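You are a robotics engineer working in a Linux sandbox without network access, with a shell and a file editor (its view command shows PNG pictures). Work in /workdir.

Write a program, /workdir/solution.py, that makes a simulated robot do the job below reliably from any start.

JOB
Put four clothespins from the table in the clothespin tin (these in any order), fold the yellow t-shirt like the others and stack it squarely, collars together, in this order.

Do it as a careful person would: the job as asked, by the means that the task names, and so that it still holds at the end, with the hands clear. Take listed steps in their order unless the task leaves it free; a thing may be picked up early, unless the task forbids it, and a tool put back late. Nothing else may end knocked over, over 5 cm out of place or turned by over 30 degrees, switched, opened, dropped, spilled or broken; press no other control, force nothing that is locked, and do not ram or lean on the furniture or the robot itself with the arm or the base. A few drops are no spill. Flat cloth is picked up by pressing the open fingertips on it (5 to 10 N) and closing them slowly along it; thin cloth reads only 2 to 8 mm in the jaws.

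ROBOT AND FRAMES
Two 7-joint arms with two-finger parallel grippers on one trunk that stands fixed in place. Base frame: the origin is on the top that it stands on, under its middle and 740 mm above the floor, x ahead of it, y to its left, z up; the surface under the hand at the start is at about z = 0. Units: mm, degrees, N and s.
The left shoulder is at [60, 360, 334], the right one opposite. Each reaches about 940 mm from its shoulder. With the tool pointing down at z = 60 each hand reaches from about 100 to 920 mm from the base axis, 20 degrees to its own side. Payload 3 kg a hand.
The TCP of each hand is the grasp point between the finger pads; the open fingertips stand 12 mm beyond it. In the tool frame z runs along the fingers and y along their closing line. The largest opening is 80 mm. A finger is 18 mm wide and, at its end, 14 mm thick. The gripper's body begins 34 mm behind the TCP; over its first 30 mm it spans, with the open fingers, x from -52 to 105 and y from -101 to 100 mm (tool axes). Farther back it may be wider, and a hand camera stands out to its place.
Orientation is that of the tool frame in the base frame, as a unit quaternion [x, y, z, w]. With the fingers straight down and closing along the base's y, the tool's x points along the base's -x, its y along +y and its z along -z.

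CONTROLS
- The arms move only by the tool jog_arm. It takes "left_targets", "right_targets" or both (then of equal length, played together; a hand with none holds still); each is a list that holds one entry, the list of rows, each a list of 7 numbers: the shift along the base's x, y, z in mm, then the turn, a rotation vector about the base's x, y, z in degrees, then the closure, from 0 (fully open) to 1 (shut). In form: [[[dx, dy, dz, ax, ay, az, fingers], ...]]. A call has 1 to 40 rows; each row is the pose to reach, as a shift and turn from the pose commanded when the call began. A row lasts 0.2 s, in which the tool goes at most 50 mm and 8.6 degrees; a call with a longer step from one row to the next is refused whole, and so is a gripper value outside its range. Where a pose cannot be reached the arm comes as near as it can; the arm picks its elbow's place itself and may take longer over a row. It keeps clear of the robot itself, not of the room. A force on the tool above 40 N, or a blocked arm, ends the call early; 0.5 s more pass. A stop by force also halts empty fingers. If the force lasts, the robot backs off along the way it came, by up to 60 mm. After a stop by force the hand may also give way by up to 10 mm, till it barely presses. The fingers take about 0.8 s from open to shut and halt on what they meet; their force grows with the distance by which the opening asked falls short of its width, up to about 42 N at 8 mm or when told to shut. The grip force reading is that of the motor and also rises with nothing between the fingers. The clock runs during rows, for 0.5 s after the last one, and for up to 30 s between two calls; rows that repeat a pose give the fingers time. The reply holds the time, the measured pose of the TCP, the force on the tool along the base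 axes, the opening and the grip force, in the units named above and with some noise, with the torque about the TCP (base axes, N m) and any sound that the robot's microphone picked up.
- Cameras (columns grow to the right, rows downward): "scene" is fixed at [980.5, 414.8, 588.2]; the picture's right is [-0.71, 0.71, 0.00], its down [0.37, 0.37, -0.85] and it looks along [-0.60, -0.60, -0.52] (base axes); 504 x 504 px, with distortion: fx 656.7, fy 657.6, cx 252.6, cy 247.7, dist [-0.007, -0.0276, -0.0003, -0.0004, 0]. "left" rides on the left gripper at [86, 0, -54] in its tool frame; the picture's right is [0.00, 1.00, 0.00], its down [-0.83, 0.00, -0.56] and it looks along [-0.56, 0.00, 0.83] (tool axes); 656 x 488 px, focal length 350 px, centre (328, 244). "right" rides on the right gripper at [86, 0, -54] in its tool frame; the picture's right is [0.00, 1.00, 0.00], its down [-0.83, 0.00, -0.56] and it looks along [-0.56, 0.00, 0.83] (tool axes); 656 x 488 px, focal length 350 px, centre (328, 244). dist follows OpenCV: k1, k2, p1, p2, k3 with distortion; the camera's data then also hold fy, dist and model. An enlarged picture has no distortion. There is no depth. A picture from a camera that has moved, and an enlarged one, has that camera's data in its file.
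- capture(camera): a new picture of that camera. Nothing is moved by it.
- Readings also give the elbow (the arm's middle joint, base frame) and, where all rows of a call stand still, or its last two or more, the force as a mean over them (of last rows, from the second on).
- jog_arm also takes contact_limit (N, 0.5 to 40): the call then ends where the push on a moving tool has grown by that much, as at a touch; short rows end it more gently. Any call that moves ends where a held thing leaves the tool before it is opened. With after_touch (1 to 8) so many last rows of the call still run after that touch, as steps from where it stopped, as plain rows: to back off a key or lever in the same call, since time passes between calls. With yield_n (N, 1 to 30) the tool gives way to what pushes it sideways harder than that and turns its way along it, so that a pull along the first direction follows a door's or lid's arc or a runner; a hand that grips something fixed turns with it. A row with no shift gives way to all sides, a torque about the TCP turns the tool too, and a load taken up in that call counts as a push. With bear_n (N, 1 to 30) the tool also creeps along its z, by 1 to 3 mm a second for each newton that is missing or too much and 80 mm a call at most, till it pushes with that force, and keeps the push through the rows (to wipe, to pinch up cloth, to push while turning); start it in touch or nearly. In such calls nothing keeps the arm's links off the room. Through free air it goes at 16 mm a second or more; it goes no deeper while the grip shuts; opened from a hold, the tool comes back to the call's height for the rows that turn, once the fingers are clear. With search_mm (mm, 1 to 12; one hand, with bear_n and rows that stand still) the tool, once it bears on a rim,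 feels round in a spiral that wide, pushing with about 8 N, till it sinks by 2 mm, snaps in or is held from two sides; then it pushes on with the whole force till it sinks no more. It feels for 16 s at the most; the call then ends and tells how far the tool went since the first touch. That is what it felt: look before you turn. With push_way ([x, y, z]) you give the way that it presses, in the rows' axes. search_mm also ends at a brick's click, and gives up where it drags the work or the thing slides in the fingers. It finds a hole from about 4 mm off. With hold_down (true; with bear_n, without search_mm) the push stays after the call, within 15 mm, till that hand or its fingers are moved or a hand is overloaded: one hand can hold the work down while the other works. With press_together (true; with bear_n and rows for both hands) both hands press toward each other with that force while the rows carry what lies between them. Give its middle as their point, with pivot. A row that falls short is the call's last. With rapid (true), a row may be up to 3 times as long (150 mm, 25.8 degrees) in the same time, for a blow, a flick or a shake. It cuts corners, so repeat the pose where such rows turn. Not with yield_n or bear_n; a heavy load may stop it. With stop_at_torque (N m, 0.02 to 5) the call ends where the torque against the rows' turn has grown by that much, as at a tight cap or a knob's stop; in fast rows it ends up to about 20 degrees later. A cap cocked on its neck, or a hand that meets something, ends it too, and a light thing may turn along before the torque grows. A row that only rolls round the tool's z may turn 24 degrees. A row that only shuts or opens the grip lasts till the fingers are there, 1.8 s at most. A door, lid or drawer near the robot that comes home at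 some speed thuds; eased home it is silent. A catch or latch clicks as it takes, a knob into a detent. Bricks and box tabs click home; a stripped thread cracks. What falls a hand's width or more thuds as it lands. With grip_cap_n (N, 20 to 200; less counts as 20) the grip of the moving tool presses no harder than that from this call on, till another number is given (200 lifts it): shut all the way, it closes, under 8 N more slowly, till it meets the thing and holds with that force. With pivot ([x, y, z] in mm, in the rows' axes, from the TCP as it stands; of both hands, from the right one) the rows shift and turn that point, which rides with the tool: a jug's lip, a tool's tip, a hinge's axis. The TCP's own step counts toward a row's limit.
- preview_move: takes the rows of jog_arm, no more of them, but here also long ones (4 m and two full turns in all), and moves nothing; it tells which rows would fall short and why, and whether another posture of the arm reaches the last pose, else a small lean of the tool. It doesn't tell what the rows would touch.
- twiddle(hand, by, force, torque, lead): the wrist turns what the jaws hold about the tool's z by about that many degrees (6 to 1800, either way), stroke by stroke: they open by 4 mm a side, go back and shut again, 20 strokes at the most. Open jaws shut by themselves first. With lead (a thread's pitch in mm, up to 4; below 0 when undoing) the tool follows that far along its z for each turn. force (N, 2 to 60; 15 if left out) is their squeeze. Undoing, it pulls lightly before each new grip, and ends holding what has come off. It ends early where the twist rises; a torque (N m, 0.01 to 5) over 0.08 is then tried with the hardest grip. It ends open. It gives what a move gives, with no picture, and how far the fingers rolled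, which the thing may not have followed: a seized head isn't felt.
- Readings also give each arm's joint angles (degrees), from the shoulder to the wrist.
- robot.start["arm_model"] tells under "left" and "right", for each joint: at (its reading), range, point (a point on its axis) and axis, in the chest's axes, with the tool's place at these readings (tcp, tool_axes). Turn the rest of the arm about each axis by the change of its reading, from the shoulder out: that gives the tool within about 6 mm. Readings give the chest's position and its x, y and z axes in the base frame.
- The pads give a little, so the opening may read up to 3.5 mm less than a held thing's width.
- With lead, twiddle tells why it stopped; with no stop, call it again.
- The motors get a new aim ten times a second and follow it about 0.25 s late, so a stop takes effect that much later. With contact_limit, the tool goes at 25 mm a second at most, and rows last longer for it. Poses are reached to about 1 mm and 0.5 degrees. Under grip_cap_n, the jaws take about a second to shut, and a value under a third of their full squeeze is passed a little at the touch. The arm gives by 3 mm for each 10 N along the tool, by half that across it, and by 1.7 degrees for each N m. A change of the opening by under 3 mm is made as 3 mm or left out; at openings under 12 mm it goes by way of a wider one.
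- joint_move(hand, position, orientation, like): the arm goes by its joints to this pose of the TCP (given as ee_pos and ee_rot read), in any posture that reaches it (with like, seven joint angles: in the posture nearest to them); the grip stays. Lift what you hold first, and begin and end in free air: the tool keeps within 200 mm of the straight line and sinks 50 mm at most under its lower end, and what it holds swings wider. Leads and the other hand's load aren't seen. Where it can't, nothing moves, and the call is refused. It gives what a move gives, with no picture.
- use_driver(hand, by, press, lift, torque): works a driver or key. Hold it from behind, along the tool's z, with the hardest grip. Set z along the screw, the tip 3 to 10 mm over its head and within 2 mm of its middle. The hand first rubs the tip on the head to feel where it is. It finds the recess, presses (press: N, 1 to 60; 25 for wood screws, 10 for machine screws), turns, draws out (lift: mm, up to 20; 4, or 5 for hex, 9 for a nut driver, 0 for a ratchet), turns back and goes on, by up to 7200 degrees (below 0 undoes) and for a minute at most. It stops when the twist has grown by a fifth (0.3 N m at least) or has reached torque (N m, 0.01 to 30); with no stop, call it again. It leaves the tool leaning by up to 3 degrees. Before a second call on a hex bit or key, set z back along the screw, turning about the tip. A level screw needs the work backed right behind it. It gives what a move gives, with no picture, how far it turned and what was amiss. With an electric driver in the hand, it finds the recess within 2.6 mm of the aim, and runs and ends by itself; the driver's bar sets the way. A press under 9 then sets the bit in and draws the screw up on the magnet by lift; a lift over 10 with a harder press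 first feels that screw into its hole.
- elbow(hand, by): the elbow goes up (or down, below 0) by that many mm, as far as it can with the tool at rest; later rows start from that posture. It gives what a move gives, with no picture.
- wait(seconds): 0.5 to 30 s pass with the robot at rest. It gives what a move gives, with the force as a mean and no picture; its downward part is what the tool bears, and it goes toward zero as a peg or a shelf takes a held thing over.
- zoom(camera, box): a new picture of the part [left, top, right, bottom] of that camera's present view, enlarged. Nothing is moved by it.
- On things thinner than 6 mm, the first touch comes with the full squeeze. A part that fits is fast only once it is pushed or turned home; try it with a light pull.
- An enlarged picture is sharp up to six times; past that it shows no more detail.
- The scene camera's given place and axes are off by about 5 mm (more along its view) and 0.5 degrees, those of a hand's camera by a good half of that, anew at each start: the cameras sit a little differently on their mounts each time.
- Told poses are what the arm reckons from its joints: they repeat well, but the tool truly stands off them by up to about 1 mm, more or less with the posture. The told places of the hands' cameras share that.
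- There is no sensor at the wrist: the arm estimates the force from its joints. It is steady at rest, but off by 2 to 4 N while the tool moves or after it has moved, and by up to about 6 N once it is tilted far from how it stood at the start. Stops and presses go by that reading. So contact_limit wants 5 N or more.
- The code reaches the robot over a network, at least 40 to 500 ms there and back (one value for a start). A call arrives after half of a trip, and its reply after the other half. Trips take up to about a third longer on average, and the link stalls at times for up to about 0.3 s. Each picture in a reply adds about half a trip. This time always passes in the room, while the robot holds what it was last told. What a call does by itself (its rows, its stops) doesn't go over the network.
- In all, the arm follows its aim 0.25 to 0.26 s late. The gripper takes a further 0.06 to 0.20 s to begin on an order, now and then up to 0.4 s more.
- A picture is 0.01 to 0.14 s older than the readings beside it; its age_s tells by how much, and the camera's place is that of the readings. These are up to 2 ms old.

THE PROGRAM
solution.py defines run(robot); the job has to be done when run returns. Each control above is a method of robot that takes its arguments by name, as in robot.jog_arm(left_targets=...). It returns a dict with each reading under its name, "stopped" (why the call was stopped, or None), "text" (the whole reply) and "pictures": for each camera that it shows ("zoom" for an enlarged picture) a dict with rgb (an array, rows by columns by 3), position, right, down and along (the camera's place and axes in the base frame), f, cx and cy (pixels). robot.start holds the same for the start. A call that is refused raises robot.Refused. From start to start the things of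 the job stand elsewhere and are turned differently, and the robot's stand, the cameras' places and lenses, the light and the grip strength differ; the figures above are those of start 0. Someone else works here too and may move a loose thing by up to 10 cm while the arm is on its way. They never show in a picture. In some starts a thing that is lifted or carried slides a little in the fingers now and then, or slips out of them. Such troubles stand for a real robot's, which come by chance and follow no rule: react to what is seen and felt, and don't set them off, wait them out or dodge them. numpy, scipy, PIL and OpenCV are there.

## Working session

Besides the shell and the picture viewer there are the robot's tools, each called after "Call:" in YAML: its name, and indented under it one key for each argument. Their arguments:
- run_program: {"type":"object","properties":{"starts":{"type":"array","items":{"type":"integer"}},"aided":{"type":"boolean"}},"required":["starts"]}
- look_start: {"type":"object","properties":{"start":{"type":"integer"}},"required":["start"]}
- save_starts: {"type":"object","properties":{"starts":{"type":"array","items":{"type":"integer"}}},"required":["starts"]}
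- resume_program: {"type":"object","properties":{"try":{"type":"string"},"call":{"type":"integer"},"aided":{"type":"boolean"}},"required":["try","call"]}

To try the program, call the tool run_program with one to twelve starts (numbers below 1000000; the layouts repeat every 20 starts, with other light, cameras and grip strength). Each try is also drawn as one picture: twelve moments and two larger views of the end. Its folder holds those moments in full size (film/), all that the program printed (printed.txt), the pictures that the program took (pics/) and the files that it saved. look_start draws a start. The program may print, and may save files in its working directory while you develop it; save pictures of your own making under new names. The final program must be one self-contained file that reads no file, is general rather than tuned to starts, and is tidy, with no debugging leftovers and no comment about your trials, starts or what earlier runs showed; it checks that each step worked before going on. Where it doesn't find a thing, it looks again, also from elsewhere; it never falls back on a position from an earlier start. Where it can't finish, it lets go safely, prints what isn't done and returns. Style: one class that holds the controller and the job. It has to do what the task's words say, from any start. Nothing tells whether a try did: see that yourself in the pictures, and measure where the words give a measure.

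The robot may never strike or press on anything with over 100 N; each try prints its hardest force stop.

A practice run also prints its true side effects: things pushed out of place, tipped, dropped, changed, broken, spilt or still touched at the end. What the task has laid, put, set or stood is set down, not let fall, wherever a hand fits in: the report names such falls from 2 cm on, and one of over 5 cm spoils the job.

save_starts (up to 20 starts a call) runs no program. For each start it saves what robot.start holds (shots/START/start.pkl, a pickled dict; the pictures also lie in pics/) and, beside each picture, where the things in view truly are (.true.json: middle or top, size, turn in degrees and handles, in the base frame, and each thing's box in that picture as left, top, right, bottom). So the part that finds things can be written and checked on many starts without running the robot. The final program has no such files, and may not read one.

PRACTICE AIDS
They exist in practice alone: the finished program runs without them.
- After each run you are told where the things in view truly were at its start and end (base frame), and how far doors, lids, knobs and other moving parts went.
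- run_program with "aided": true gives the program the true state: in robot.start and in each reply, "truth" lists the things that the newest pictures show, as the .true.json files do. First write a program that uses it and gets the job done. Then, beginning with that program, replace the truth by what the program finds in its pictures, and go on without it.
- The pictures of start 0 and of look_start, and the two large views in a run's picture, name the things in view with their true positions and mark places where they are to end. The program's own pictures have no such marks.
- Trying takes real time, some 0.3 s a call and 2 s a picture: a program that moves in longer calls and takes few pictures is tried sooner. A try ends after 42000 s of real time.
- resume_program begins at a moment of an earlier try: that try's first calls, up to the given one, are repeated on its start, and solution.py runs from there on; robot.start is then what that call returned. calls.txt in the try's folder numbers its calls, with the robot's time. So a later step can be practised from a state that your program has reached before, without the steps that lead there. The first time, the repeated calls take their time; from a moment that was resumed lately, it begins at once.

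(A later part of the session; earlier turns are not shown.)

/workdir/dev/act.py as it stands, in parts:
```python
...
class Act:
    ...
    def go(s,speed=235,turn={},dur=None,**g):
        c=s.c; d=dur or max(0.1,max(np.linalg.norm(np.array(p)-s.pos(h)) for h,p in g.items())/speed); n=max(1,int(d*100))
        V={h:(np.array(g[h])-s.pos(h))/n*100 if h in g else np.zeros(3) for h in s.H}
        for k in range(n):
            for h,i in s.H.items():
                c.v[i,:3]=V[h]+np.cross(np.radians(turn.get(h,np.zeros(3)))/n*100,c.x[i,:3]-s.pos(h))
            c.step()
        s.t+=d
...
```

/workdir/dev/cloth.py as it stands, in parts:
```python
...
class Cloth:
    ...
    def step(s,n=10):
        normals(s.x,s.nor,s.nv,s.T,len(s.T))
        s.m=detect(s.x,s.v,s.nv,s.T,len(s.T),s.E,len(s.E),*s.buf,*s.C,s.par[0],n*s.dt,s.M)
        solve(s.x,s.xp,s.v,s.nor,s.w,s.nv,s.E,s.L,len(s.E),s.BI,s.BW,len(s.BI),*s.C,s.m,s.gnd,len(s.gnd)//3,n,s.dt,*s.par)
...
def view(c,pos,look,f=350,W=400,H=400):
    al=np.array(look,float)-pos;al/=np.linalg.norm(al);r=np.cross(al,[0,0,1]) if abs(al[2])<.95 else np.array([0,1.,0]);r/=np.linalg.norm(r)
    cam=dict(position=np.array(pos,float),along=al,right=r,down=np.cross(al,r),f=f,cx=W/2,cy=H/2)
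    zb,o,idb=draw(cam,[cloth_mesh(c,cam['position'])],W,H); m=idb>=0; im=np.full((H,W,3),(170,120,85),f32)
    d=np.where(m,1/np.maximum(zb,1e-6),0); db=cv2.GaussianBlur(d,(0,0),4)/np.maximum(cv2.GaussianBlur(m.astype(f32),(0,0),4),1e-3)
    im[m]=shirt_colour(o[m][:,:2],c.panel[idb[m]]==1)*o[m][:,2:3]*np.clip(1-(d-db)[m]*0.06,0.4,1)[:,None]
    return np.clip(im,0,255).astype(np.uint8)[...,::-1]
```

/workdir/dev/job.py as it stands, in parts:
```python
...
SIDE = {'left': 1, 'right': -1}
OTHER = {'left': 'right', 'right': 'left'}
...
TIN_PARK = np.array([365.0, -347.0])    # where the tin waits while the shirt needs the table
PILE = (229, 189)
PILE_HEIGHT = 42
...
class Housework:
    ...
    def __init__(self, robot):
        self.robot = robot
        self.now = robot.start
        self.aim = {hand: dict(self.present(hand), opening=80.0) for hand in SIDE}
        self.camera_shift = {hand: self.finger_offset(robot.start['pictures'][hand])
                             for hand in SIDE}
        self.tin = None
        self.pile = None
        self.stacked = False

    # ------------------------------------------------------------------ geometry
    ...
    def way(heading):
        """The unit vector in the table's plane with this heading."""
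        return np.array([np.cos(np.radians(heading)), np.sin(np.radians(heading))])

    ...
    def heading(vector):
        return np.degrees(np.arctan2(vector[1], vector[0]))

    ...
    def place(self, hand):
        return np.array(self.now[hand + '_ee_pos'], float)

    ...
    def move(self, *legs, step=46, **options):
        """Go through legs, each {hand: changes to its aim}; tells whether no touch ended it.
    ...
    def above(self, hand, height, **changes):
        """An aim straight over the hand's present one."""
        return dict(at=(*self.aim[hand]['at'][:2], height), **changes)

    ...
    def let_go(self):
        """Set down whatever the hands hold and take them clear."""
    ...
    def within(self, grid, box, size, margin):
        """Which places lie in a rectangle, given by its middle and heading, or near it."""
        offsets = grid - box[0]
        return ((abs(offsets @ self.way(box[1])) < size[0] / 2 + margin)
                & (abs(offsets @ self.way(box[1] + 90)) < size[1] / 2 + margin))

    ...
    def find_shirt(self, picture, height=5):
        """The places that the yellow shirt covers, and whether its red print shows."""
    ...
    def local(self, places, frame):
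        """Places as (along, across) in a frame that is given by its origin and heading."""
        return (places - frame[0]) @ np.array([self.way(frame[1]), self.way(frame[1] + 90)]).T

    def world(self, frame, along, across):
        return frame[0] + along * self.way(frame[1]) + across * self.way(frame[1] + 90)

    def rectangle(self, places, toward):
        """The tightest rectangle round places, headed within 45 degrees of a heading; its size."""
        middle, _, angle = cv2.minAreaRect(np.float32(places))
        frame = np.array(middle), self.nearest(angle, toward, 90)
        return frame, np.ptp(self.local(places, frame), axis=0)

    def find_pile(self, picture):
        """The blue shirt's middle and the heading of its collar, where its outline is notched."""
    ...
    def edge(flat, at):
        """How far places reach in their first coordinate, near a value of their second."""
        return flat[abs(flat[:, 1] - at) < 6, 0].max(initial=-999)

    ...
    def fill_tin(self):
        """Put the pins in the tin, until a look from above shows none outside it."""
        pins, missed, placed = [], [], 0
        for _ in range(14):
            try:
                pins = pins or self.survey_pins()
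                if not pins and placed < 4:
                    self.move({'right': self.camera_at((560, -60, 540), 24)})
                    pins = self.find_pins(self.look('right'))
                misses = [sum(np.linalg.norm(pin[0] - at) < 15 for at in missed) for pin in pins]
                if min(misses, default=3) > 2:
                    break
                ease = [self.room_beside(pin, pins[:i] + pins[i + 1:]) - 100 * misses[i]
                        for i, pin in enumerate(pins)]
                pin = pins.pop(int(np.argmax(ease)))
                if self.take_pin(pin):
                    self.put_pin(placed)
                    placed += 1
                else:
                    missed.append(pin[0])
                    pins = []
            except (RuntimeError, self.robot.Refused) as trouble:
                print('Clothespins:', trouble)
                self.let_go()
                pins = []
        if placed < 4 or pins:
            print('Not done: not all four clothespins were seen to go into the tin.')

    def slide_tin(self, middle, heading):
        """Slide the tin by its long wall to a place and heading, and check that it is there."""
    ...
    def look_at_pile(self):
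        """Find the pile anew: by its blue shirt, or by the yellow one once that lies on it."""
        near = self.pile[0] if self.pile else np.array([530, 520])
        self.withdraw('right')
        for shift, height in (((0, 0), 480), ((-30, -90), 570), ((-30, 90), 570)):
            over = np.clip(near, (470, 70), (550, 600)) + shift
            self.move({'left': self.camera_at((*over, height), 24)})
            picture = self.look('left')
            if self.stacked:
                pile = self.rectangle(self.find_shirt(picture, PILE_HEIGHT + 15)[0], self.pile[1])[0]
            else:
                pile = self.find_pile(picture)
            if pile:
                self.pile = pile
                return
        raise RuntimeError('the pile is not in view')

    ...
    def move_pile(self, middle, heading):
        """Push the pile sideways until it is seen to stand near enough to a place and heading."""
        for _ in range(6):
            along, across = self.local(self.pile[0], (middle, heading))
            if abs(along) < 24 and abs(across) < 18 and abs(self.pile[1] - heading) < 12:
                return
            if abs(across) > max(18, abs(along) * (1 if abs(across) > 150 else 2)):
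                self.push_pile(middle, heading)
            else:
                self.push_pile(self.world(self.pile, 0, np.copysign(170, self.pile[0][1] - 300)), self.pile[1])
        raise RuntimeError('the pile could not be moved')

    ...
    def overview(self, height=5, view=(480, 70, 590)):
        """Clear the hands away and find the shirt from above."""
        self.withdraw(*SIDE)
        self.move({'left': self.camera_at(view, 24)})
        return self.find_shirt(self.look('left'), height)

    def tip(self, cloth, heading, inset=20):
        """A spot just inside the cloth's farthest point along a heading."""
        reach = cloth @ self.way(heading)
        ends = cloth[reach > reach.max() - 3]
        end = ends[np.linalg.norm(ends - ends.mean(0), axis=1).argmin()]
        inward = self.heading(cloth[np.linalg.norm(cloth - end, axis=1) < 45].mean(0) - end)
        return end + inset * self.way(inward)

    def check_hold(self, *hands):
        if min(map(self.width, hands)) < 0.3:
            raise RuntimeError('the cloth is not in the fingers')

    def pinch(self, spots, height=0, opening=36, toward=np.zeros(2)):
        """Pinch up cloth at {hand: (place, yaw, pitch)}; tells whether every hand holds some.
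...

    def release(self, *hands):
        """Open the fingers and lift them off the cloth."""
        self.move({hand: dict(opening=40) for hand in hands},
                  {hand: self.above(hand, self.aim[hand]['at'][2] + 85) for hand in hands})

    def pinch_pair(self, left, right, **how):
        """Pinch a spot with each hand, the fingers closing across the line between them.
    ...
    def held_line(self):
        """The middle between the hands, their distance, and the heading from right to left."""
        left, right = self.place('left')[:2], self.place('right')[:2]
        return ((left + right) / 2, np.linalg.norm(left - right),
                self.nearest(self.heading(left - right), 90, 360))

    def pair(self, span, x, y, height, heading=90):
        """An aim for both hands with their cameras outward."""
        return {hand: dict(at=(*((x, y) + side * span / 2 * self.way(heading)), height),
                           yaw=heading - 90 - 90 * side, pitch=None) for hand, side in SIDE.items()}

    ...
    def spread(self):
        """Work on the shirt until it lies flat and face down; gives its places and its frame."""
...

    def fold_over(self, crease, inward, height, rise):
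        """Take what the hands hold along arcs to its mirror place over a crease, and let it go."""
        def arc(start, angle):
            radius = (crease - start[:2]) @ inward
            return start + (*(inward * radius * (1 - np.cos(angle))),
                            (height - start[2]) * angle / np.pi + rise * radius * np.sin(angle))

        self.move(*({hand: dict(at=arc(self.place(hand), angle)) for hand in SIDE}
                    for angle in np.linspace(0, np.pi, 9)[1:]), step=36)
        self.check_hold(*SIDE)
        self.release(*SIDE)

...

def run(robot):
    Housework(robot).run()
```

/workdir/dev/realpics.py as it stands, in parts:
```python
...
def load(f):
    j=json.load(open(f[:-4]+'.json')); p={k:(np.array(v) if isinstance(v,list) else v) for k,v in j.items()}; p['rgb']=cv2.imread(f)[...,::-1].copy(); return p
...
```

View /tmp/a.png

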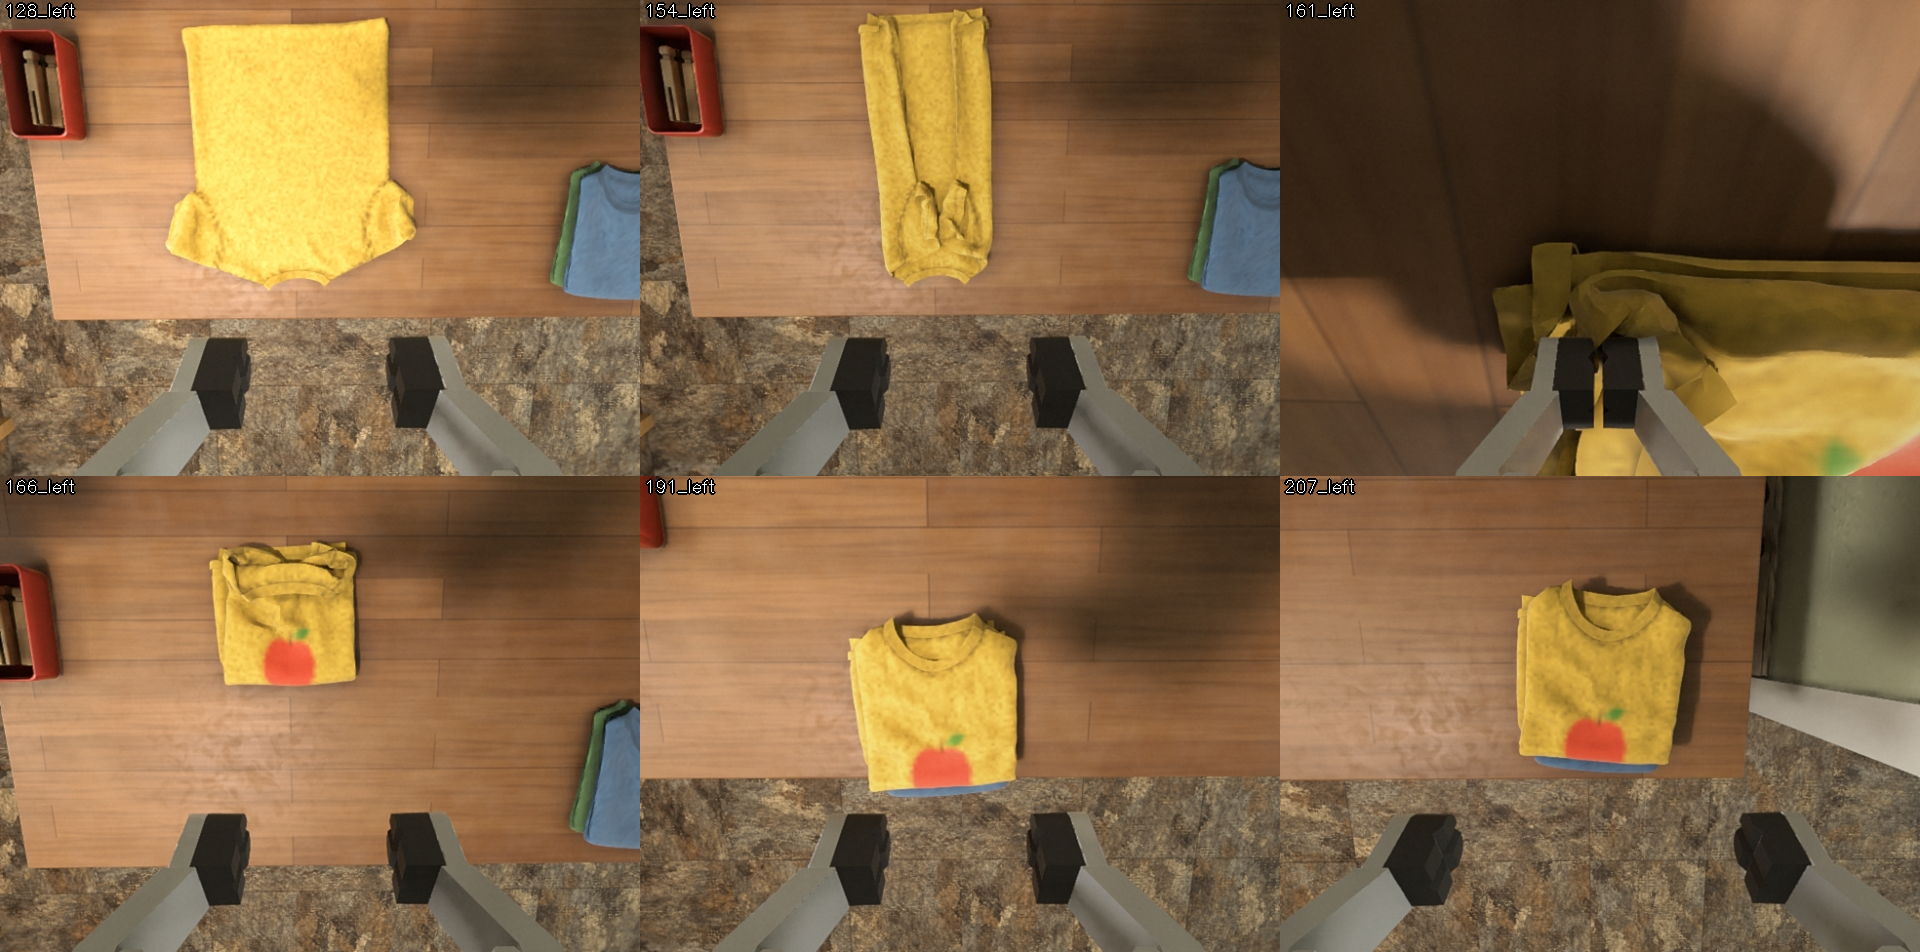

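```bash
cd /workdir; grep -n "^#60 " runs/011_start3/printed.txt; python3 - <<'E'
import json,glob
for f in sorted(glob.glob('/workdir/shots/3/pics/*.true.json'))[:3]:
    for o in json.load(open(f)) if isinstance(json.load(open(f)),list) else json.load(open(f)).get('things',[]):
        print(f[-22:],o)
E
cat runs/011_start3/calls.txt | tail -3 | cut -c1-600; ls runs/011_start3/film
```

```text
69:#60 release capture real21 own [[556, -27, 54], [524, 84, 55], [593, 69, 49], [590, -13, 49]] neck [522.0, 38.0, 49.0] open 0.28 {'centre': [626.0, 40.0, 53.0], 'corners': [[726.0, -43.0, 54.0], [706.0, 143.0, 52.0], [527.0, 127.0, 44.0], [536.0, -67.0, 40.0]], 'top_z': 78.0}
ics/000_left.true.json {'name': 'clothespin', 'centre': [641.0, -240.0, 8.0], 'size': [106.0, 16.0, 16.0], 'yaw': -7.0, 'tilt': 0, 'foot_top_z': [0.0, 16.0], 'box': [0, 109, 36, 205]}
ics/000_left.true.json {'name': 'pin tin', 'top': [379.0, -204.0, 4.0], 'size': [144.0, 79.0], 'yaw': 67.0}
ics/000_left.true.json {'name': 'clothespin', 'centre': [647.0, -148.0, 8.0], 'size': [106.0, 16.0, 16.0], 'yaw': 12.0, 'tilt': 0, 'foot_top_z': [0.0, 16.0], 'box': [58, 107, 133, 209]}
ics/000_left.true.json {'name': 'clothespin', 'centre': [630.0, -196.0, 8.0], 'size': [106.0, 16.0, 16.0], 'yaw': 6.0, 'tilt': 0, 'foot_top_z': [0.0, 16.0], 'box': [3, 88, 81, 195]}
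ics/000_left.true.json {'name': 'clothespin', 'centre': [512.0, -199.0, 8.0], 'size': [106.0, 16.0, 16.0], 'yaw': 108.0, 'tilt': 0, 'foot_top_z': [0.0, 16.0], 'box': [0, 0, 22, 11]}
ics/000_left.true.json {'name': 'yellow t-shirt', 'centre': [489.0, 167.0, 34.0], 'corners': [[596.0, 147.0, 13.0], [499.0, 276.0, 9.0], [388.0, 191.0, 2.0], [564.0, 64.0, 6.0]], 'top_z': 120.0, 'own_corners': [[558.0, 167.0, 2.0], [501.0, 167.0, 1.0], [460.0, 261.0, 1.0], [548.0, 85.0, 5.0]], 'lies_open': 0.21, 'neck': [398.0, 172.0, 2.0], 'box': [297, 0, 538, 111]}
ics/000_left.true.json {'name': 'clothespin tin', 'centre': [379.0, -204.0, 25.0], 'size': [150.0, 85.0, 50.0], 'yaw': 67.0, 'tilt': 0, 'foot_top_z': [0.0, 50.0]}
cs/000_right.true.json {'name': 'clothespin', 'centre': [641.0, -240.0, 8.0], 'size': [106.0, 16.0, 16.0], 'yaw': -7.0, 'tilt': 0, 'foot_top_z': [0.0, 16.0], 'box': [385, 248, 417, 317]}
cs/000_right.true.json {'name': 'pin tin', 'top': [379.0, -204.0, 4.0], 'size': [144.0, 79.0], 'yaw': 67.0}
cs/000_right.true.json {'name': 'clothespin', 'centre': [647.0, -148.0, 8.0], 'size': [106.0, 16.0, 16.0], 'yaw': 12.0, 'tilt': 0, 'foot_top_z': [0.0, 16.0], 'box': [463, 252, 480, 320]}
cs/000_right.true.json {'name': 'clothespin', 'centre': [630.0, -196.0, 8.0], 'size': [106.0, 16.0, 16.0], 'yaw': 6.0, 'tilt': 0, 'foot_top_z': [0.0, 16.0], 'box': [427, 240, 446, 311]}
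cs/000_right.true.json {'name': 'clothespin', 'centre': [512.0, -199.0, 8.0], 'size': [106.0, 16.0, 16.0], 'yaw': 108.0, 'tilt': 0, 'foot_top_z': [0.0, 16.0], 'box': [404, 170, 507, 213]}
cs/000_right.true.json {'name': 'yellow t-shirt', 'centre': [489.0, 167.0, 34.0], 'corners': [[596.0, 147.0, 13.0], [499.0, 276.0, 9.0], [388.0, 191.0, 2.0], [564.0, 64.0, 6.0]], 'top_z': 120.0, 'own_corners': [[558.0, 167.0, 2.0], [501.0, 167.0, 1.0], [460.0, 261.0, 1.0], [548.0, 85.0, 5.0]], 'lies_open': 0.21, 'neck': [398.0, 172.0, 2.0]}
cs/000_right.true.json {'name': 'clothespin tin', 'centre': [379.0, -204.0, 25.0], 'size': [150.0, 85.0, 50.0], 'yaw': 67.0, 'tilt': 0, 'foot_top_z': [0.0, 50.0], 'box': [384, 0, 609, 142]}
cs/000_scene.true.json {'name': 'clothespin', 'centre': [641.0, -240.0, 8.0], 'size': [106.0, 16.0, 16.0], 'yaw': -7.0, 'tilt': 0, 'foot_top_z': [0.0, 16.0], 'box': [108, 232, 163, 251]}
cs/000_scene.true.json {'name': 'pin tin', 'top': [379.0, -204.0, 4.0], 'size': [144.0, 79.0], 'yaw': 67.0}
cs/000_scene.true.json {'name': 'clothespin', 'centre': [647.0, -148.0, 8.0], 'size': [106.0, 16.0, 16.0], 'yaw': 12.0, 'tilt': 0, 'foot_top_z': [0.0, 16.0], 'box': [85, 266, 147, 279]}
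cs/000_scene.true.json {'name': 'clothespin', 'centre': [630.0, -196.0, 8.0], 'size': [106.0, 16.0, 16.0], 'yaw': 6.0, 'tilt': 0, 'foot_top_z': [0.0, 16.0], 'box': [104, 250, 164, 263]}
cs/000_scene.true.json {'name': 'clothespin', 'centre': [512.0, -199.0, 8.0], 'size': [106.0, 16.0, 16.0], 'yaw': 108.0, 'tilt': 0, 'foot_top_z': [0.0, 16.0], 'box': [191, 243, 205, 285]}
cs/000_scene.true.json {'name': 'yellow t-shirt', 'centre': [489.0, 167.0, 34.0], 'corners': [[596.0, 147.0, 13.0], [499.0, 276.0, 9.0], [388.0, 191.0, 2.0], [564.0, 64.0, 6.0]], 'top_z': 120.0, 'own_corners': [[558.0, 167.0, 2.0], [501.0, 167.0, 1.0], [460.0, 261.0, 1.0], [548.0, 85.0, 5.0]], 'lies_open': 0.21, 'neck': [398.0, 172.0, 2.0], 'box': [75, 361, 228, 507]}
cs/000_scene.true.json {'name': 'clothespin tin', 'centre': [379.0, -204.0, 25.0], 'size': [150.0, 85.0, 50.0], 'yaw': 67.0, 'tilt': 0, 'foot_top_z': [0.0, 50.0], 'box': [230, 223, 312, 300]}
173 425.7 s jog_arm
174 426.1 s capture
175 428.9 s jog_arm
00_0s.png
01_24s.png
02_50s.png
03_75s.png
04_99s.png
05_128s.png
06_162s.png
07_209s.png
08_262s.png
09_300s.png
10_361s.png
11_429s.png
```

```bash
cd /workdir; grep -n "765\|770" dev/exp2.py | head; python3 - <<'E'
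import re
s=open('/workdir/dev/job.py').read()
s=s.replace("""        self.tin = None
        self.pile = None
        self.stacked = False
""","""        self.errors = RuntimeError, robot.Refused
        self.tin = None                 # these are frames: a middle and a heading
        self.pile = None
        self.pile_home = None
        self.pile_under_shirt = None    # the pile's frame as seen from the shirt that hides it
""")
s=s.replace("except (RuntimeError, self.robot.Refused) as trouble:","except self.errors as trouble:")
s=s.replace("""        if placed < 4 or pins:
            print('Not done: not all four clothespins were seen to go into the tin.')
""","""        if placed < 4 and pins:
            raise RuntimeError('a clothespin could not be picked up')
        if placed < 4:
            print('Only %d clothespins were seen to go into the tin, and no other is in view.' % placed)
""")
s=s.replace("""            if self.stacked:
                pile = self.rectangle(self.find_shirt(picture, PILE_HEIGHT + 15)[0], self.pile[1])[0]
            else:
                pile = self.find_pile(picture)
            if pile:
                self.pile = pile
                return
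""","""            if self.pile_under_shirt:
                offset, turn = self.pile_under_shirt
                top = self.rectangle(self.find_shirt(picture, PILE_HEIGHT + 15)[0], self.pile[1])[0]
                pile = self.world(top, *offset), top[1] + turn
            else:
                pile = self.find_pile(picture)
            if pile:
                self.pile = pile
                return
""")
s=s.replace('''        """Push the pile sideways until it is seen to stand near enough to a place and heading."""
''','''        """Push the pile sideways until it is seen to stand near enough to a place and heading."""
        self.look_at_pile()
''')
s=s.replace('''    def release(self, *hands):
        """Open the fingers and lift them off the cloth."""
        self.move({hand: dict(opening=40) for hand in hands},
                  {hand: self.above(hand, self.aim[hand]['at'][2] + 85) for hand in hands})
''','''    def release(self, *hands, stroke=np.zeros(2)):
        """Open the fingers and lift them off the cloth, first stroking down what they gathered."""
        legs = [{hand: dict(opening=40) for hand in hands}]
        for shift in ((*stroke, 3), (0, 0, 85))[not stroke.any():]:
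            legs.append({hand: dict(at=np.add(legs[-1][hand].get('at', self.aim[hand]['at']), shift))
                         for hand in hands})
        self.move(*legs)
''')
i=s.index("    def fold_over(self"); j=s.index("def run(robot):")
s=s[:i]+'''    def fold_over(self, creases, inward, height, rise):
        """Take what each hand holds along an arc to its mirror place over a crease, and let it go."""
        def arc(hand, angle):
            start = self.place(hand)
            radius = (creases[hand] - start[:2]) @ inward
            return start + (*(inward * radius * (1 - np.cos(angle))),
                            (height - start[2]) * angle / np.pi + rise * radius * np.sin(angle))

        self.move(*({hand: dict(at=arc(hand, angle)) for hand in SIDE}
                    for angle in np.linspace(0, np.pi, 9)[1:]), step=36)
        self.check_hold(*SIDE)
        self.release(*SIDE, stroke=40 * inward)

    def fold_side(self, cloth, frame, hand, crease):
        """Fold the sleeve and hem corner on a hand's side over a line this far from the middle."""
        side = SIDE[hand]
        flat = self.local(cloth, frame) * (1, side)
        inward = self.way(frame[1] - 90 * side)
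        for inset in (8, 20):
            grips = {hand: self.tip(flat[abs(flat[:, 0] - 310) < 60], 90, inset + 8),
                     OTHER[hand]: (22, self.edge(flat[:, ::-1], 22) - inset)}
            if self.pinch({each: (self.world(frame, along, side * across), frame[1], 0)
                           for each, (along, across) in grips.items()}, opening=30, toward=inward):
                self.fold_over({hand: self.world(frame, 0, side * (crease + 4)),
                                OTHER[hand]: self.world(frame, 0, side * (crease - 4))}, inward, 26, 0.7)
                return self.overview(8)[0]
        raise RuntimeError('the fingers missed the side of the shirt')

    def take_end(self, cloth, heading, depth, height):
        """Gather the corners of the end from which the cloth runs along a heading, this deep."""
        frame = np.zeros(2), heading
        flat = self.local(cloth, frame)
        middle = np.median(flat[flat[:, 0] < flat[:, 0].min() + 100, 1])
        ends = [-self.edge(flat * (-1, 1), middle + 66 * side) for side in (1, -1)]
        for depth in (depth, depth + 12):
            spots = [self.world(frame, end + depth / 2 - 4, middle + 73 * side)
                     for end, side in zip(ends, (1, -1))]
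            if self.pinch_pair(*sorted(spots, key=lambda spot: -spot[1]), height=height,
                               opening=depth + 8, toward=self.way(heading)):
                return depth
        raise RuntimeError('the fingers missed the end of the shirt')

    def fold_down(self, cloth, frame):
        """Take the shoulders and bring the collar over the hem, so that the front lies on top."""
        collar = self.local(cloth, frame)[:, 0].max()
        self.take_end(cloth, frame[1] + 180, 32, 8)
        self.fold_over(dict.fromkeys(SIDE, self.world(frame, collar - PILE[0] - 9, 0)),
                       -self.way(frame[1]), 34, 0.88)
        return self.overview(15, (380, 70, 520))[0]

    def fold(self, cloth, frame):
        """Fold the sides in and the shirt in half; gives the place for the pile, behind the fold."""
        crease = PILE[1] / 2
        for hand, side in SIDE.items():
            cloth = self.fold_side(cloth, frame, hand, crease)
            flat = self.local(cloth, frame)[:, ::-1] * (side, 1)
            reach = np.array([self.edge(flat, along) for along in range(30, 371, 20)])
            if abs(reach - crease).max() > 28:
                raise RuntimeError('a side of the shirt did not fold in')
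            crease = PILE[1] - np.median(reach)
        cloth = self.fold_down(cloth, frame)
        frame, size = self.rectangle(cloth, frame[1] + 180)
        if (abs(size - PILE) > (50, 27)).any() or len(cloth) * 4 < 0.84 * size.prod():
            raise RuntimeError('the shirt is not folded to the size of the others')
        return self.world(frame, -(size[0] + PILE[0]) / 2 - 52, 0), frame[1]

    def slide_on_pile(self):
        """Take the folded shirt by its fold and draw it up onto the pile, which stands behind it."""
        inset = self.take_end(self.overview(15, (420, 70, 540))[0], self.pile[1], 26, 13) - 9
        middle, span, facing = self.held_line()
        poses = [(*middle, 55, facing)]
        poses += [(*self.world(self.pile, inset - PILE[0] / 2 + ahead, 0), PILE_HEIGHT + above,
                   self.pile[1] - 90) for ahead, above in ((230, 55), (60, 50), (0, 28))]
        self.move(*(self.pair(span, *pose) for pose in poses), step=25)
        self.check_hold(*SIDE)
        self.release(*SIDE)

    def check_stack(self):
        """Make sure that the shirt lies front up on the pile, with its size and along its edges."""
        cloth, face_up = self.overview(PILE_HEIGHT + 15, (550, 70, 480))
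        top, size = self.rectangle(cloth, self.pile[1])
        self.pile_under_shirt = self.local(self.pile[0], top), self.pile[1] - top[1]
        flat = self.local(cloth, self.pile)
        misses = size - PILE, flat.max(0) - np.divide(PILE, 2), flat.min(0) + np.divide(PILE, 2)
        if not face_up or np.abs(misses).max() > 23 or len(cloth) * 4 < 0.85 * size.prod():
            raise RuntimeError('the shirt does not lie squarely on the pile')

    def clear_pile(self):
        """Draw the shirt off the pile if it lies on it, and push the pile back to its place."""
        self.pile_under_shirt = None
        for _ in range(3):
            cloth = self.overview(PILE_HEIGHT)[0]
            if self.within(cloth, self.pile, PILE, 0).sum() < 200:
                return self.move_pile(*self.pile_home)
            spot = self.tip(cloth, 0, 35)
            if self.pinch({'left': (spot, -90, 0)}, height=PILE_HEIGHT + 10):
                self.move({'left': dict(at=(*spot, 330), pitch=None)}, {'left': dict(at=(330, 0, 330))},
                          {'left': dict(at=(330, 0, 30))})
                self.release('left')
        raise RuntimeError('the shirt could not be taken off the pile')

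    def stack_shirt(self):
        """Fold the shirt and stack it, beginning anew where that does not come out neatly."""
        self.slide_tin(TIN_PARK, 0)
        self.look_at_pile()
        self.pile_home = self.pile
        for tries_left in (2, 1, 0):
            try:
                self.move_pile(*self.fold(*self.spread()))
                self.slide_on_pile()
                return self.check_stack()
            except self.errors as trouble:
                if not tries_left:
                    raise
                print('Folding the shirt:', trouble)
                self.let_go()
                self.clear_pile()

    # ------------------------------------------------------------------ the job

    def attempt(self, undone, step, *arguments):
        """Do a step; where it fails, let go and say what is not done."""
        try:
            step(*arguments)
            return True
        except self.errors as trouble:
            print('Not done: %s (%s).' % (undone, trouble))
        try:
            self.let_go()
        except self.errors as trouble:
            print('The hands could not be taken clear (%s).' % trouble)
        return False

    def run(self):
        if self.attempt('the clothespins, and the shirt after them', self.fill_tin):
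            tin_home = self.tin
            self.attempt('folding and stacking the shirt', self.stack_shirt)
            if self.pile_home:
                self.attempt('putting the pile back', self.move_pile, *self.pile_home)
            self.attempt('putting the tin back', self.slide_tin, *tin_home)
            self.attempt('taking the hands clear', self.withdraw, *SIDE)


'''+s[j:]
open('/workdir/dev/job.py','w').write(s)
E
cat dev/fake.py | head -150
```

```text
import numpy as np,cv2,pickle,json,os
from scipy.spatial.transform import Rotation as Rot
from cloth import *
from arm import arm,gap
from act import Act
H2=('left','right'); CAM=np.array([86.,0,-54]); AX=np.array([[0,1,0],[-.827,0,-.562],[-.562,0,.827]])
def way(a): return np.array([np.cos(np.radians(a)),np.sin(np.radians(a))])
def boxmesh(c,a,sz,z0,z1,col,off=(0,0)):
    u,v=way(a),way(a+90); P=np.array([[*(c+u*(off[0]+i*sz[0]/2)+v*(off[1]+j*sz[1]/2)),z] for z in (z0,z1) for i,j in ((-1,-1),(1,-1),(1,1),(-1,1))])
    T=[[4,5,6],[4,6,7]]+[t for k in range(4) for t in ([k,(k+1)%4,k+4],[(k+1)%4,(k+1)%4+4,k+4])]
    return P,np.c_[np.array(col)*np.r_[[.8]*4,[1]*4][:,None],np.zeros(8)],np.array(T)
class Fake:
    class Refused(Exception): pass
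    def __init__(s,seed,pins=True,heap=True,verbose=False,**par):
        s.rs=rs=np.random.RandomState(seed); s.seed=seed; s.verbose=verbose
        s.a=Act(**{**dict(c=rs.uniform(10,14),mut=rs.uniform(.45,.7),mu=rs.uniform(.35,.5)),**par}); s.c=c=s.a.c
        th=json.load(open(f'/workdir/shots/{seed%20}/pics/000_scene.true.json'))['things']
        for cam in ('left','right'): th+=[t for t in json.load(open(f'/workdir/shots/{seed%20}/pics/000_{cam}.true.json'))['things'] if all(t.get('centre')!=u.get('centre') for u in th)]
        get=lambda n,d:([[np.array(t['centre'][:2]),t['yaw'],0] for t in th if t['name']==n and 'centre' in t] or [d])
        s.pins=get('clothespin',None) if pins else []; s.tin=get('clothespin tin',[np.array([400.,-170]),90,0])[0]; s.pile=get('folded blue t-shirt',[np.array([rs.uniform(485,575),rs.uniform(460,580)]),rs.uniform(62,120),0])[0]; s.pile[1]+=90
        if not pins: s.tin=[np.array([365.,-347]),0,0]
        if heap:
            f=f'/tmp/heaps/{seed}.pkl'
            if not os.path.exists(f):
                a=s.a; r2=np.random.RandomState(seed); a.grab('l',c.x[r2.randint(c.nv)]); a.go(l=[0,0,560],speed=450); a.rest(0.4); a.go(l=[r2.randn()*20,r2.randn()*20,110],speed=300); a.free(); a.rest(0.6)
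                os.makedirs('/tmp/heaps',exist_ok=True); pickle.dump(c.x,open(f,'wb'))
            c.x[:]=pickle.load(open(f,'rb')); c.v[:]=0; c.x[:,:2]+=[495,150]-c.x[:,:2].mean(0)
        st=pickle.load(open(f'/workdir/shots/{seed%20}/start.pkl','rb'))
        s.p={h:np.array(st[h+'_ee_pos']) for h in H2}; s.R={h:Rot.from_quat(st[h+'_ee_rot']) for h in H2}; s.w={h:80. for h in H2}; s.held={h:None for h in H2}
        s.t=0; s.awake=0; s.n=0; s.pics=[]; s.notes=[]; s.film=[]; s.cost=0
        s.start=s.reply(); s.start['pictures']={h:dict(st['pictures'][h]) for h in H2}
        for h in H2: r=s.start['pictures'][h]['rgb'].copy(); r[:,328:]=r[:,328:0:-1]; s.start['pictures'][h]['rgb']=r
    def note(s,m):
        if not s.notes or s.notes[-1][:2]!=(s.n,m.split()[0]): s.notes.append((s.n,m.split()[0],m)); s.verbose and print('   !!',s.n,m)
    def reply(s,stopped=None):
        r=dict(stopped=stopped,text='',clock=round(s.t,1),pictures={})
        for h in H2:
            r.update({h+'_ee_pos':s.p[h].tolist(),h+'_ee_rot':s.R[h].as_quat().tolist(),h+'_grip_width':s.w[h],h+'_wrist_force':[0,0,0],h+'_grip_force':0,h+'_joint angles':[0]*7,h+'_elbow':arm(h,s.p[h][None],s.R[h].as_matrix()[None])[2]['E'][0].tolist()})
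        return r
    def local(s,o,p): return np.array([(p[:2]-o[0])@way(o[1]),(p[:2]-o[0])@way(o[1]+90)])
    def yaw(s,h): x=-s.R[h].as_matrix()[:,0]; return np.degrees(np.arctan2(x[1],x[0]))
    def grip(s,h,w):
        p=s.p[h]; c=s.c
        if s.held[h] is not None:
            if w>s.w[h]+3:
                if s.held[h][0]=='cloth': c.w[s.held[h][1]]=1; s.awake=0.7
                elif s.held[h][0]=='pin': s.held[h][1][2]=4 if abs(s.local(s.tin,p)[1])<35 else 0
                s.held[h]=None; s.w[h]=w
            return
        if w<s.w[h]:
            for o in s.pins:
                if w<16 and p[2]<26 and o[2]==0 and (abs(s.local(o,p))<(45,8)).all(): s.held[h]=('pin',o,s.local(o,p)*[1,0],o[1]-s.yaw(h)); s.w[h]=15; return
            l=s.local(s.tin,p)
            if w<3 and p[2]<58 and abs(l[0])<65 and abs(abs(l[1])-41)<10: s.held[h]=('tin',s.tin,l,s.tin[1]-s.yaw(h)); s.w[h]=1; return
            if w<6<=s.w[h]:
                L=s.R[h].inv().apply(c.x[:,:3]-p); i=np.nonzero((np.hypot(L[:,0]/12,L[:,1]/16)<1)&(L[:,2]<16)&(c.w>0))[0]
                if len(i): s.held[h]=('cloth',i,L[i]); c.w[i]=0; s.w[h]=2.5; return
        s.w[h]=w
    def advance(s,goal,dur=0.2):
        c=s.c; n=int(round(dur*100)); act=[h for h in H2 if s.held[h] and s.held[h][0]=='cloth']
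        if act: s.awake=max(s.awake,dur)
        if s.awake>0:
            c.boxes([((340,185),0,(780,1190),0),(s.pile[0],s.pile[1],(229,189),42),(s.tin[0],s.tin[1],(150,85),50)])
            for h in act:
                p,R=goal.get(h,(s.p[h],s.R[h])); _,i,L=s.held[h]; c.v[i,:3]=(R.apply(L)+p-c.x[i,:3])/dur
            for k in range(n): c.step()
            s.awake-=dur; s.cost+=dur*20
            if s.awake<=0 and not act: c.v[:]=0
        else: s.cost+=dur*7
        for h,(p,R) in goal.items():
            p0,y0=s.p[h],s.yaw(h)
            s.p[h],s.R[h]=p,R; k=s.held[h]
            if p[2]<25 and s.w[h]>70 and (abs(s.local(s.pile,p))<(126,106)).all():
                o=s.pile; old=[o[0].copy(),o[1]]; d=-way(s.yaw(h)); o[1]+=(s.yaw(h)-y0+180)%360-180; l=s.local(o,p); j=int(abs(d@way(o[1]))<.7)
                o[0]=o[0]+d*((126,106)[j]-abs(l[j])); m=np.full(c.nv,np.linalg.norm(c.x[:,:2].mean(0)-old[0])<70); q=c.x[m,:2]-old[0]
                c.x[m,:2]=o[0]+np.outer(q@way(old[1]),way(o[1]))+np.outer(q@way(old[1]+90),way(o[1]+90))
            if k and k[0]=='tin': ins=[(q,s.local(s.tin,q[0]),q[1]-s.tin[1]) for q in s.pins if q[2]==4]
            if k and k[0]!='cloth':
                o=k[1]; o[1]=s.yaw(h)+k[3]; o[0]=p[:2]-k[2][0]*way(o[1])-k[2][1]*way(o[1]+90)
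                if k[0]=='pin': o[2]=p[2]-16
                else:
                    for q,l,a in ins: q[0]=o[0]+l[0]*way(o[1])+l[1]*way(o[1]+90); q[1]=o[1]+a
        s.t+=dur
        if goal:
            M={h:arm(h,s.p[h][None],s.R[h].as_matrix()[None]) for h in H2}; g=gap(M['left'][0],M['right'][0])[0]
            if g<30: s.note(f'gap {g:.0f} {s.p["left"].round()} {s.p["right"].round()}')
            for h in goal:
                if M[h][1][0]<0: s.note(f'slack {h} {M[h][1][0]:.0f} {s.p[h].round()} '+str({k:round(float(v[0])) for k,v in M[h][2].items() if k!='E'}))
                X=s.R[h].apply([[x,y,-34] for x,y in [(-52,0),(105,0),(105,25),(105,-25),(60,0)]+[(x,y) for x in (-32,32) for y in (-100,-60,0,60,100)]]+[[x,y*(s.w[h]/2+12),12] for x in (-9,9) for y in (-1,1)])+s.p[h]
                for q in X:
                    if q[2]<-3 and q[0]<730: s.note(f'table {h} {q.round()}')
                    if q[2]<42 and s.w[h]<70 and (abs(s.local(s.pile,q))<(117,97)).all(): s.note(f'pile {h} {q.round()}')
                for q in (X[:-4] if s.p[h][2]>20 and (abs(s.local(s.tin,s.p[h]))<(75,50)).all() else X):
                    if q[2]<52 and (abs(s.local(s.tin,q))<(78,46)).all(): s.note(f'tin {h} {q.round()}')
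    def taut(s):
        if all(s.held[h] and s.held[h][0]=='cloth' for h in H2):
            A,B=(s.c.UV[s.held[h][1],:2] for h in H2); return np.linalg.norm(A[:,None]-B,axis=-1).min()+22
        return 1e9
    def jog_arm(s,left_targets=None,right_targets=None,contact_limit=None,bear_n=None,rapid=False,**o):
        s.n+=1; T={h:np.array(t[0]) for h,t in zip(H2,(left_targets,right_targets)) if t is not None}; k=3 if rapid else 1
        for t in T.values():
            assert t.shape[1]==7 and 1<=len(t)<=40 and len(t)==len(next(iter(T.values()))); f=np.vstack([np.zeros(7),t]); r=Rot.from_rotvec(f[:,3:6],degrees=True)
            if np.linalg.norm(np.diff(f[:,:3],axis=0),axis=1).max()>50*k or np.degrees((r[1:]*r[:-1].inv()).magnitude()).max()>8.6*k or t[:,6].min()<0 or t[:,6].max()>1: raise s.Refused('step')
        if bear_n:
            def low(h): return 12+42*(abs(s.local(s.pile,s.p[h]))<(115,95)).all()+1.0*(np.linalg.norm(s.c.x[:,:2]-s.p[h][:2],axis=1)<12).sum()/2
            s.advance({h:(np.r_[s.p[h][:2],low(h)],s.R[h]) for h in T},0.4)
        base={h:(s.p[h],s.R[h]) for h in T}; stop=None
        for i in range(len(next(iter(T.values())))):
            g={h:(base[h][0]+t[i,:3],Rot.from_rotvec(t[i,3:6],degrees=True)*base[h][1]) for h,t in T.items()}
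            if contact_limit:
                p0=dict(s.p); n=int(max(np.linalg.norm(g[h][0]-p0[h]) for h in T)/5)+1
                for j in range(1,n+1):
                    s.advance({h:(p0[h]+(g[h][0]-p0[h])*j/n,g[h][1]) for h in T})
                    if np.linalg.norm(s.p['left']-s.p['right'])>s.taut()+10 and len(T)==2: stop='touch'
                    if s.held['right'] and s.held['right'][0]=='pin' and s.p['right'][2]<min(22+14*sum(q[2]==4 for q in s.pins),50) and g['right'][0][2]<p0['right'][2]: stop='touch'
                    if stop: break
                if stop: break
            else:
                still=all(np.linalg.norm(g[h][0]-s.p[h])<1e-6 for h in T)
                if still:
                    for h,t in T.items(): s.grip(h,80*(1-t[i,6]))
                s.advance(g,0.7 if still else 0.2)
                if np.linalg.norm(s.p['left']-s.p['right'])>s.taut()+30: s.note(f'overstretch {np.linalg.norm(s.p["left"]-s.p["right"])-s.taut():.0f}')
            for h,t in T.items(): s.grip(h,80*(1-t[i,6]))
        s.advance({},0.7); return s.reply(stop)
    def elbow(s,hand,by): return s.reply()
    def joint_move(s,**k): return s.reply()
    def wait(s,seconds): s.advance({},seconds); return s.reply()
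    def render(s,cam,W=656,H=488):
        c=s.c; ms=[cloth_mesh(c,cam['position'])]
        g=np.array([[x,y,0] for x in np.linspace(-50,730,27) for y in np.linspace(-410,780,38)]); T=[[i*38+j,i*38+j+1,i*38+38+j+d] if d else [i*38+j,i*38+39+j,i*38+38+j] for i in range(26) for j in range(37) for d in (0,1)]
        ms.append((g,np.c_[np.array([190,145,108])*(1+.04*np.sin(g[:,:1]*.7)),0*g[:,0]],np.array(T)))
        ms+=[boxmesh(o[0],o[1],(106,16),o[2],o[2]+16,(240,228,190)) for o in s.pins]
        t=s.tin; red=(200,65,55); ms+=[boxmesh(t[0],t[1],(146,81),0,4,red)]+[boxmesh(t[0],t[1],(150,3),0,50,red,(0,k*41)) for k in (1,-1)]+[boxmesh(t[0],t[1],(3,85),0,50,red,(k*73.5,0)) for k in (1,-1)]
        o=s.pile; ms+=[boxmesh(o[0]-6,o[1],(215,189),0,21,(70,110,70),(-7,0)),boxmesh(o[0],o[1],(215,189),21,42,(80,120,165),(-7,0)),*[boxmesh(o[0],o[1],(14,14),21,42,(80,120,165),(107,k)) for k in (54,-54)],boxmesh(o[0],o[1],(6,80),42,43,(55,85,120),(70,0))]
        zb,out,idb=draw(cam,ms,W,H); im=out[...,:3].copy(); im[idb<0]=(120,110,95); m=(idb>=0)&(idb<len(c.T))
        d=np.where(m,1/np.maximum(zb,1e-6),0); db=cv2.GaussianBlur(d,(0,0),4)/np.maximum(cv2.GaussianBlur(m.astype(f32),(0,0),4),1e-3)
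        im[m]=shirt_colour(out[m][:,:2],c.panel[idb[m]]==1)*out[m][:,2:3]*np.clip(1-(d-db)[m]*0.06,0.4,1)[:,None]
        return np.clip(im+s.rs.randn(H,W,3)*2,0,255).astype(np.uint8)
    def truth(s):
        c=s.c; P=lambda u,v:c.x[c.near(u,v),:3].astype(float).round().tolist()
        return [dict(name='yellow t-shirt',own_corners=[P(-158,0),P(158,0),P(243,313),P(-243,313)],neck=P(0,408),lies_open=0)]
    def capture(s,camera):
        if camera=='scene': return dict(pictures={})
        s.n+=1; s.advance({},0.4); R=s.R[camera]; A=R.apply(AX)
        cam=dict(position=s.p[camera]+R.apply(CAM),right=A[0],down=A[1],along=A[2],f=350.,cx=328.,cy=244.); cam['rgb']=s.render(cam); s.pics.append((s.n,cam['rgb']))
        return dict(pictures={camera:cam},truth=s.truth(),text='',stopped=None)
    def zoom(s,camera,box): return dict(pictures={'zoom':None})
```

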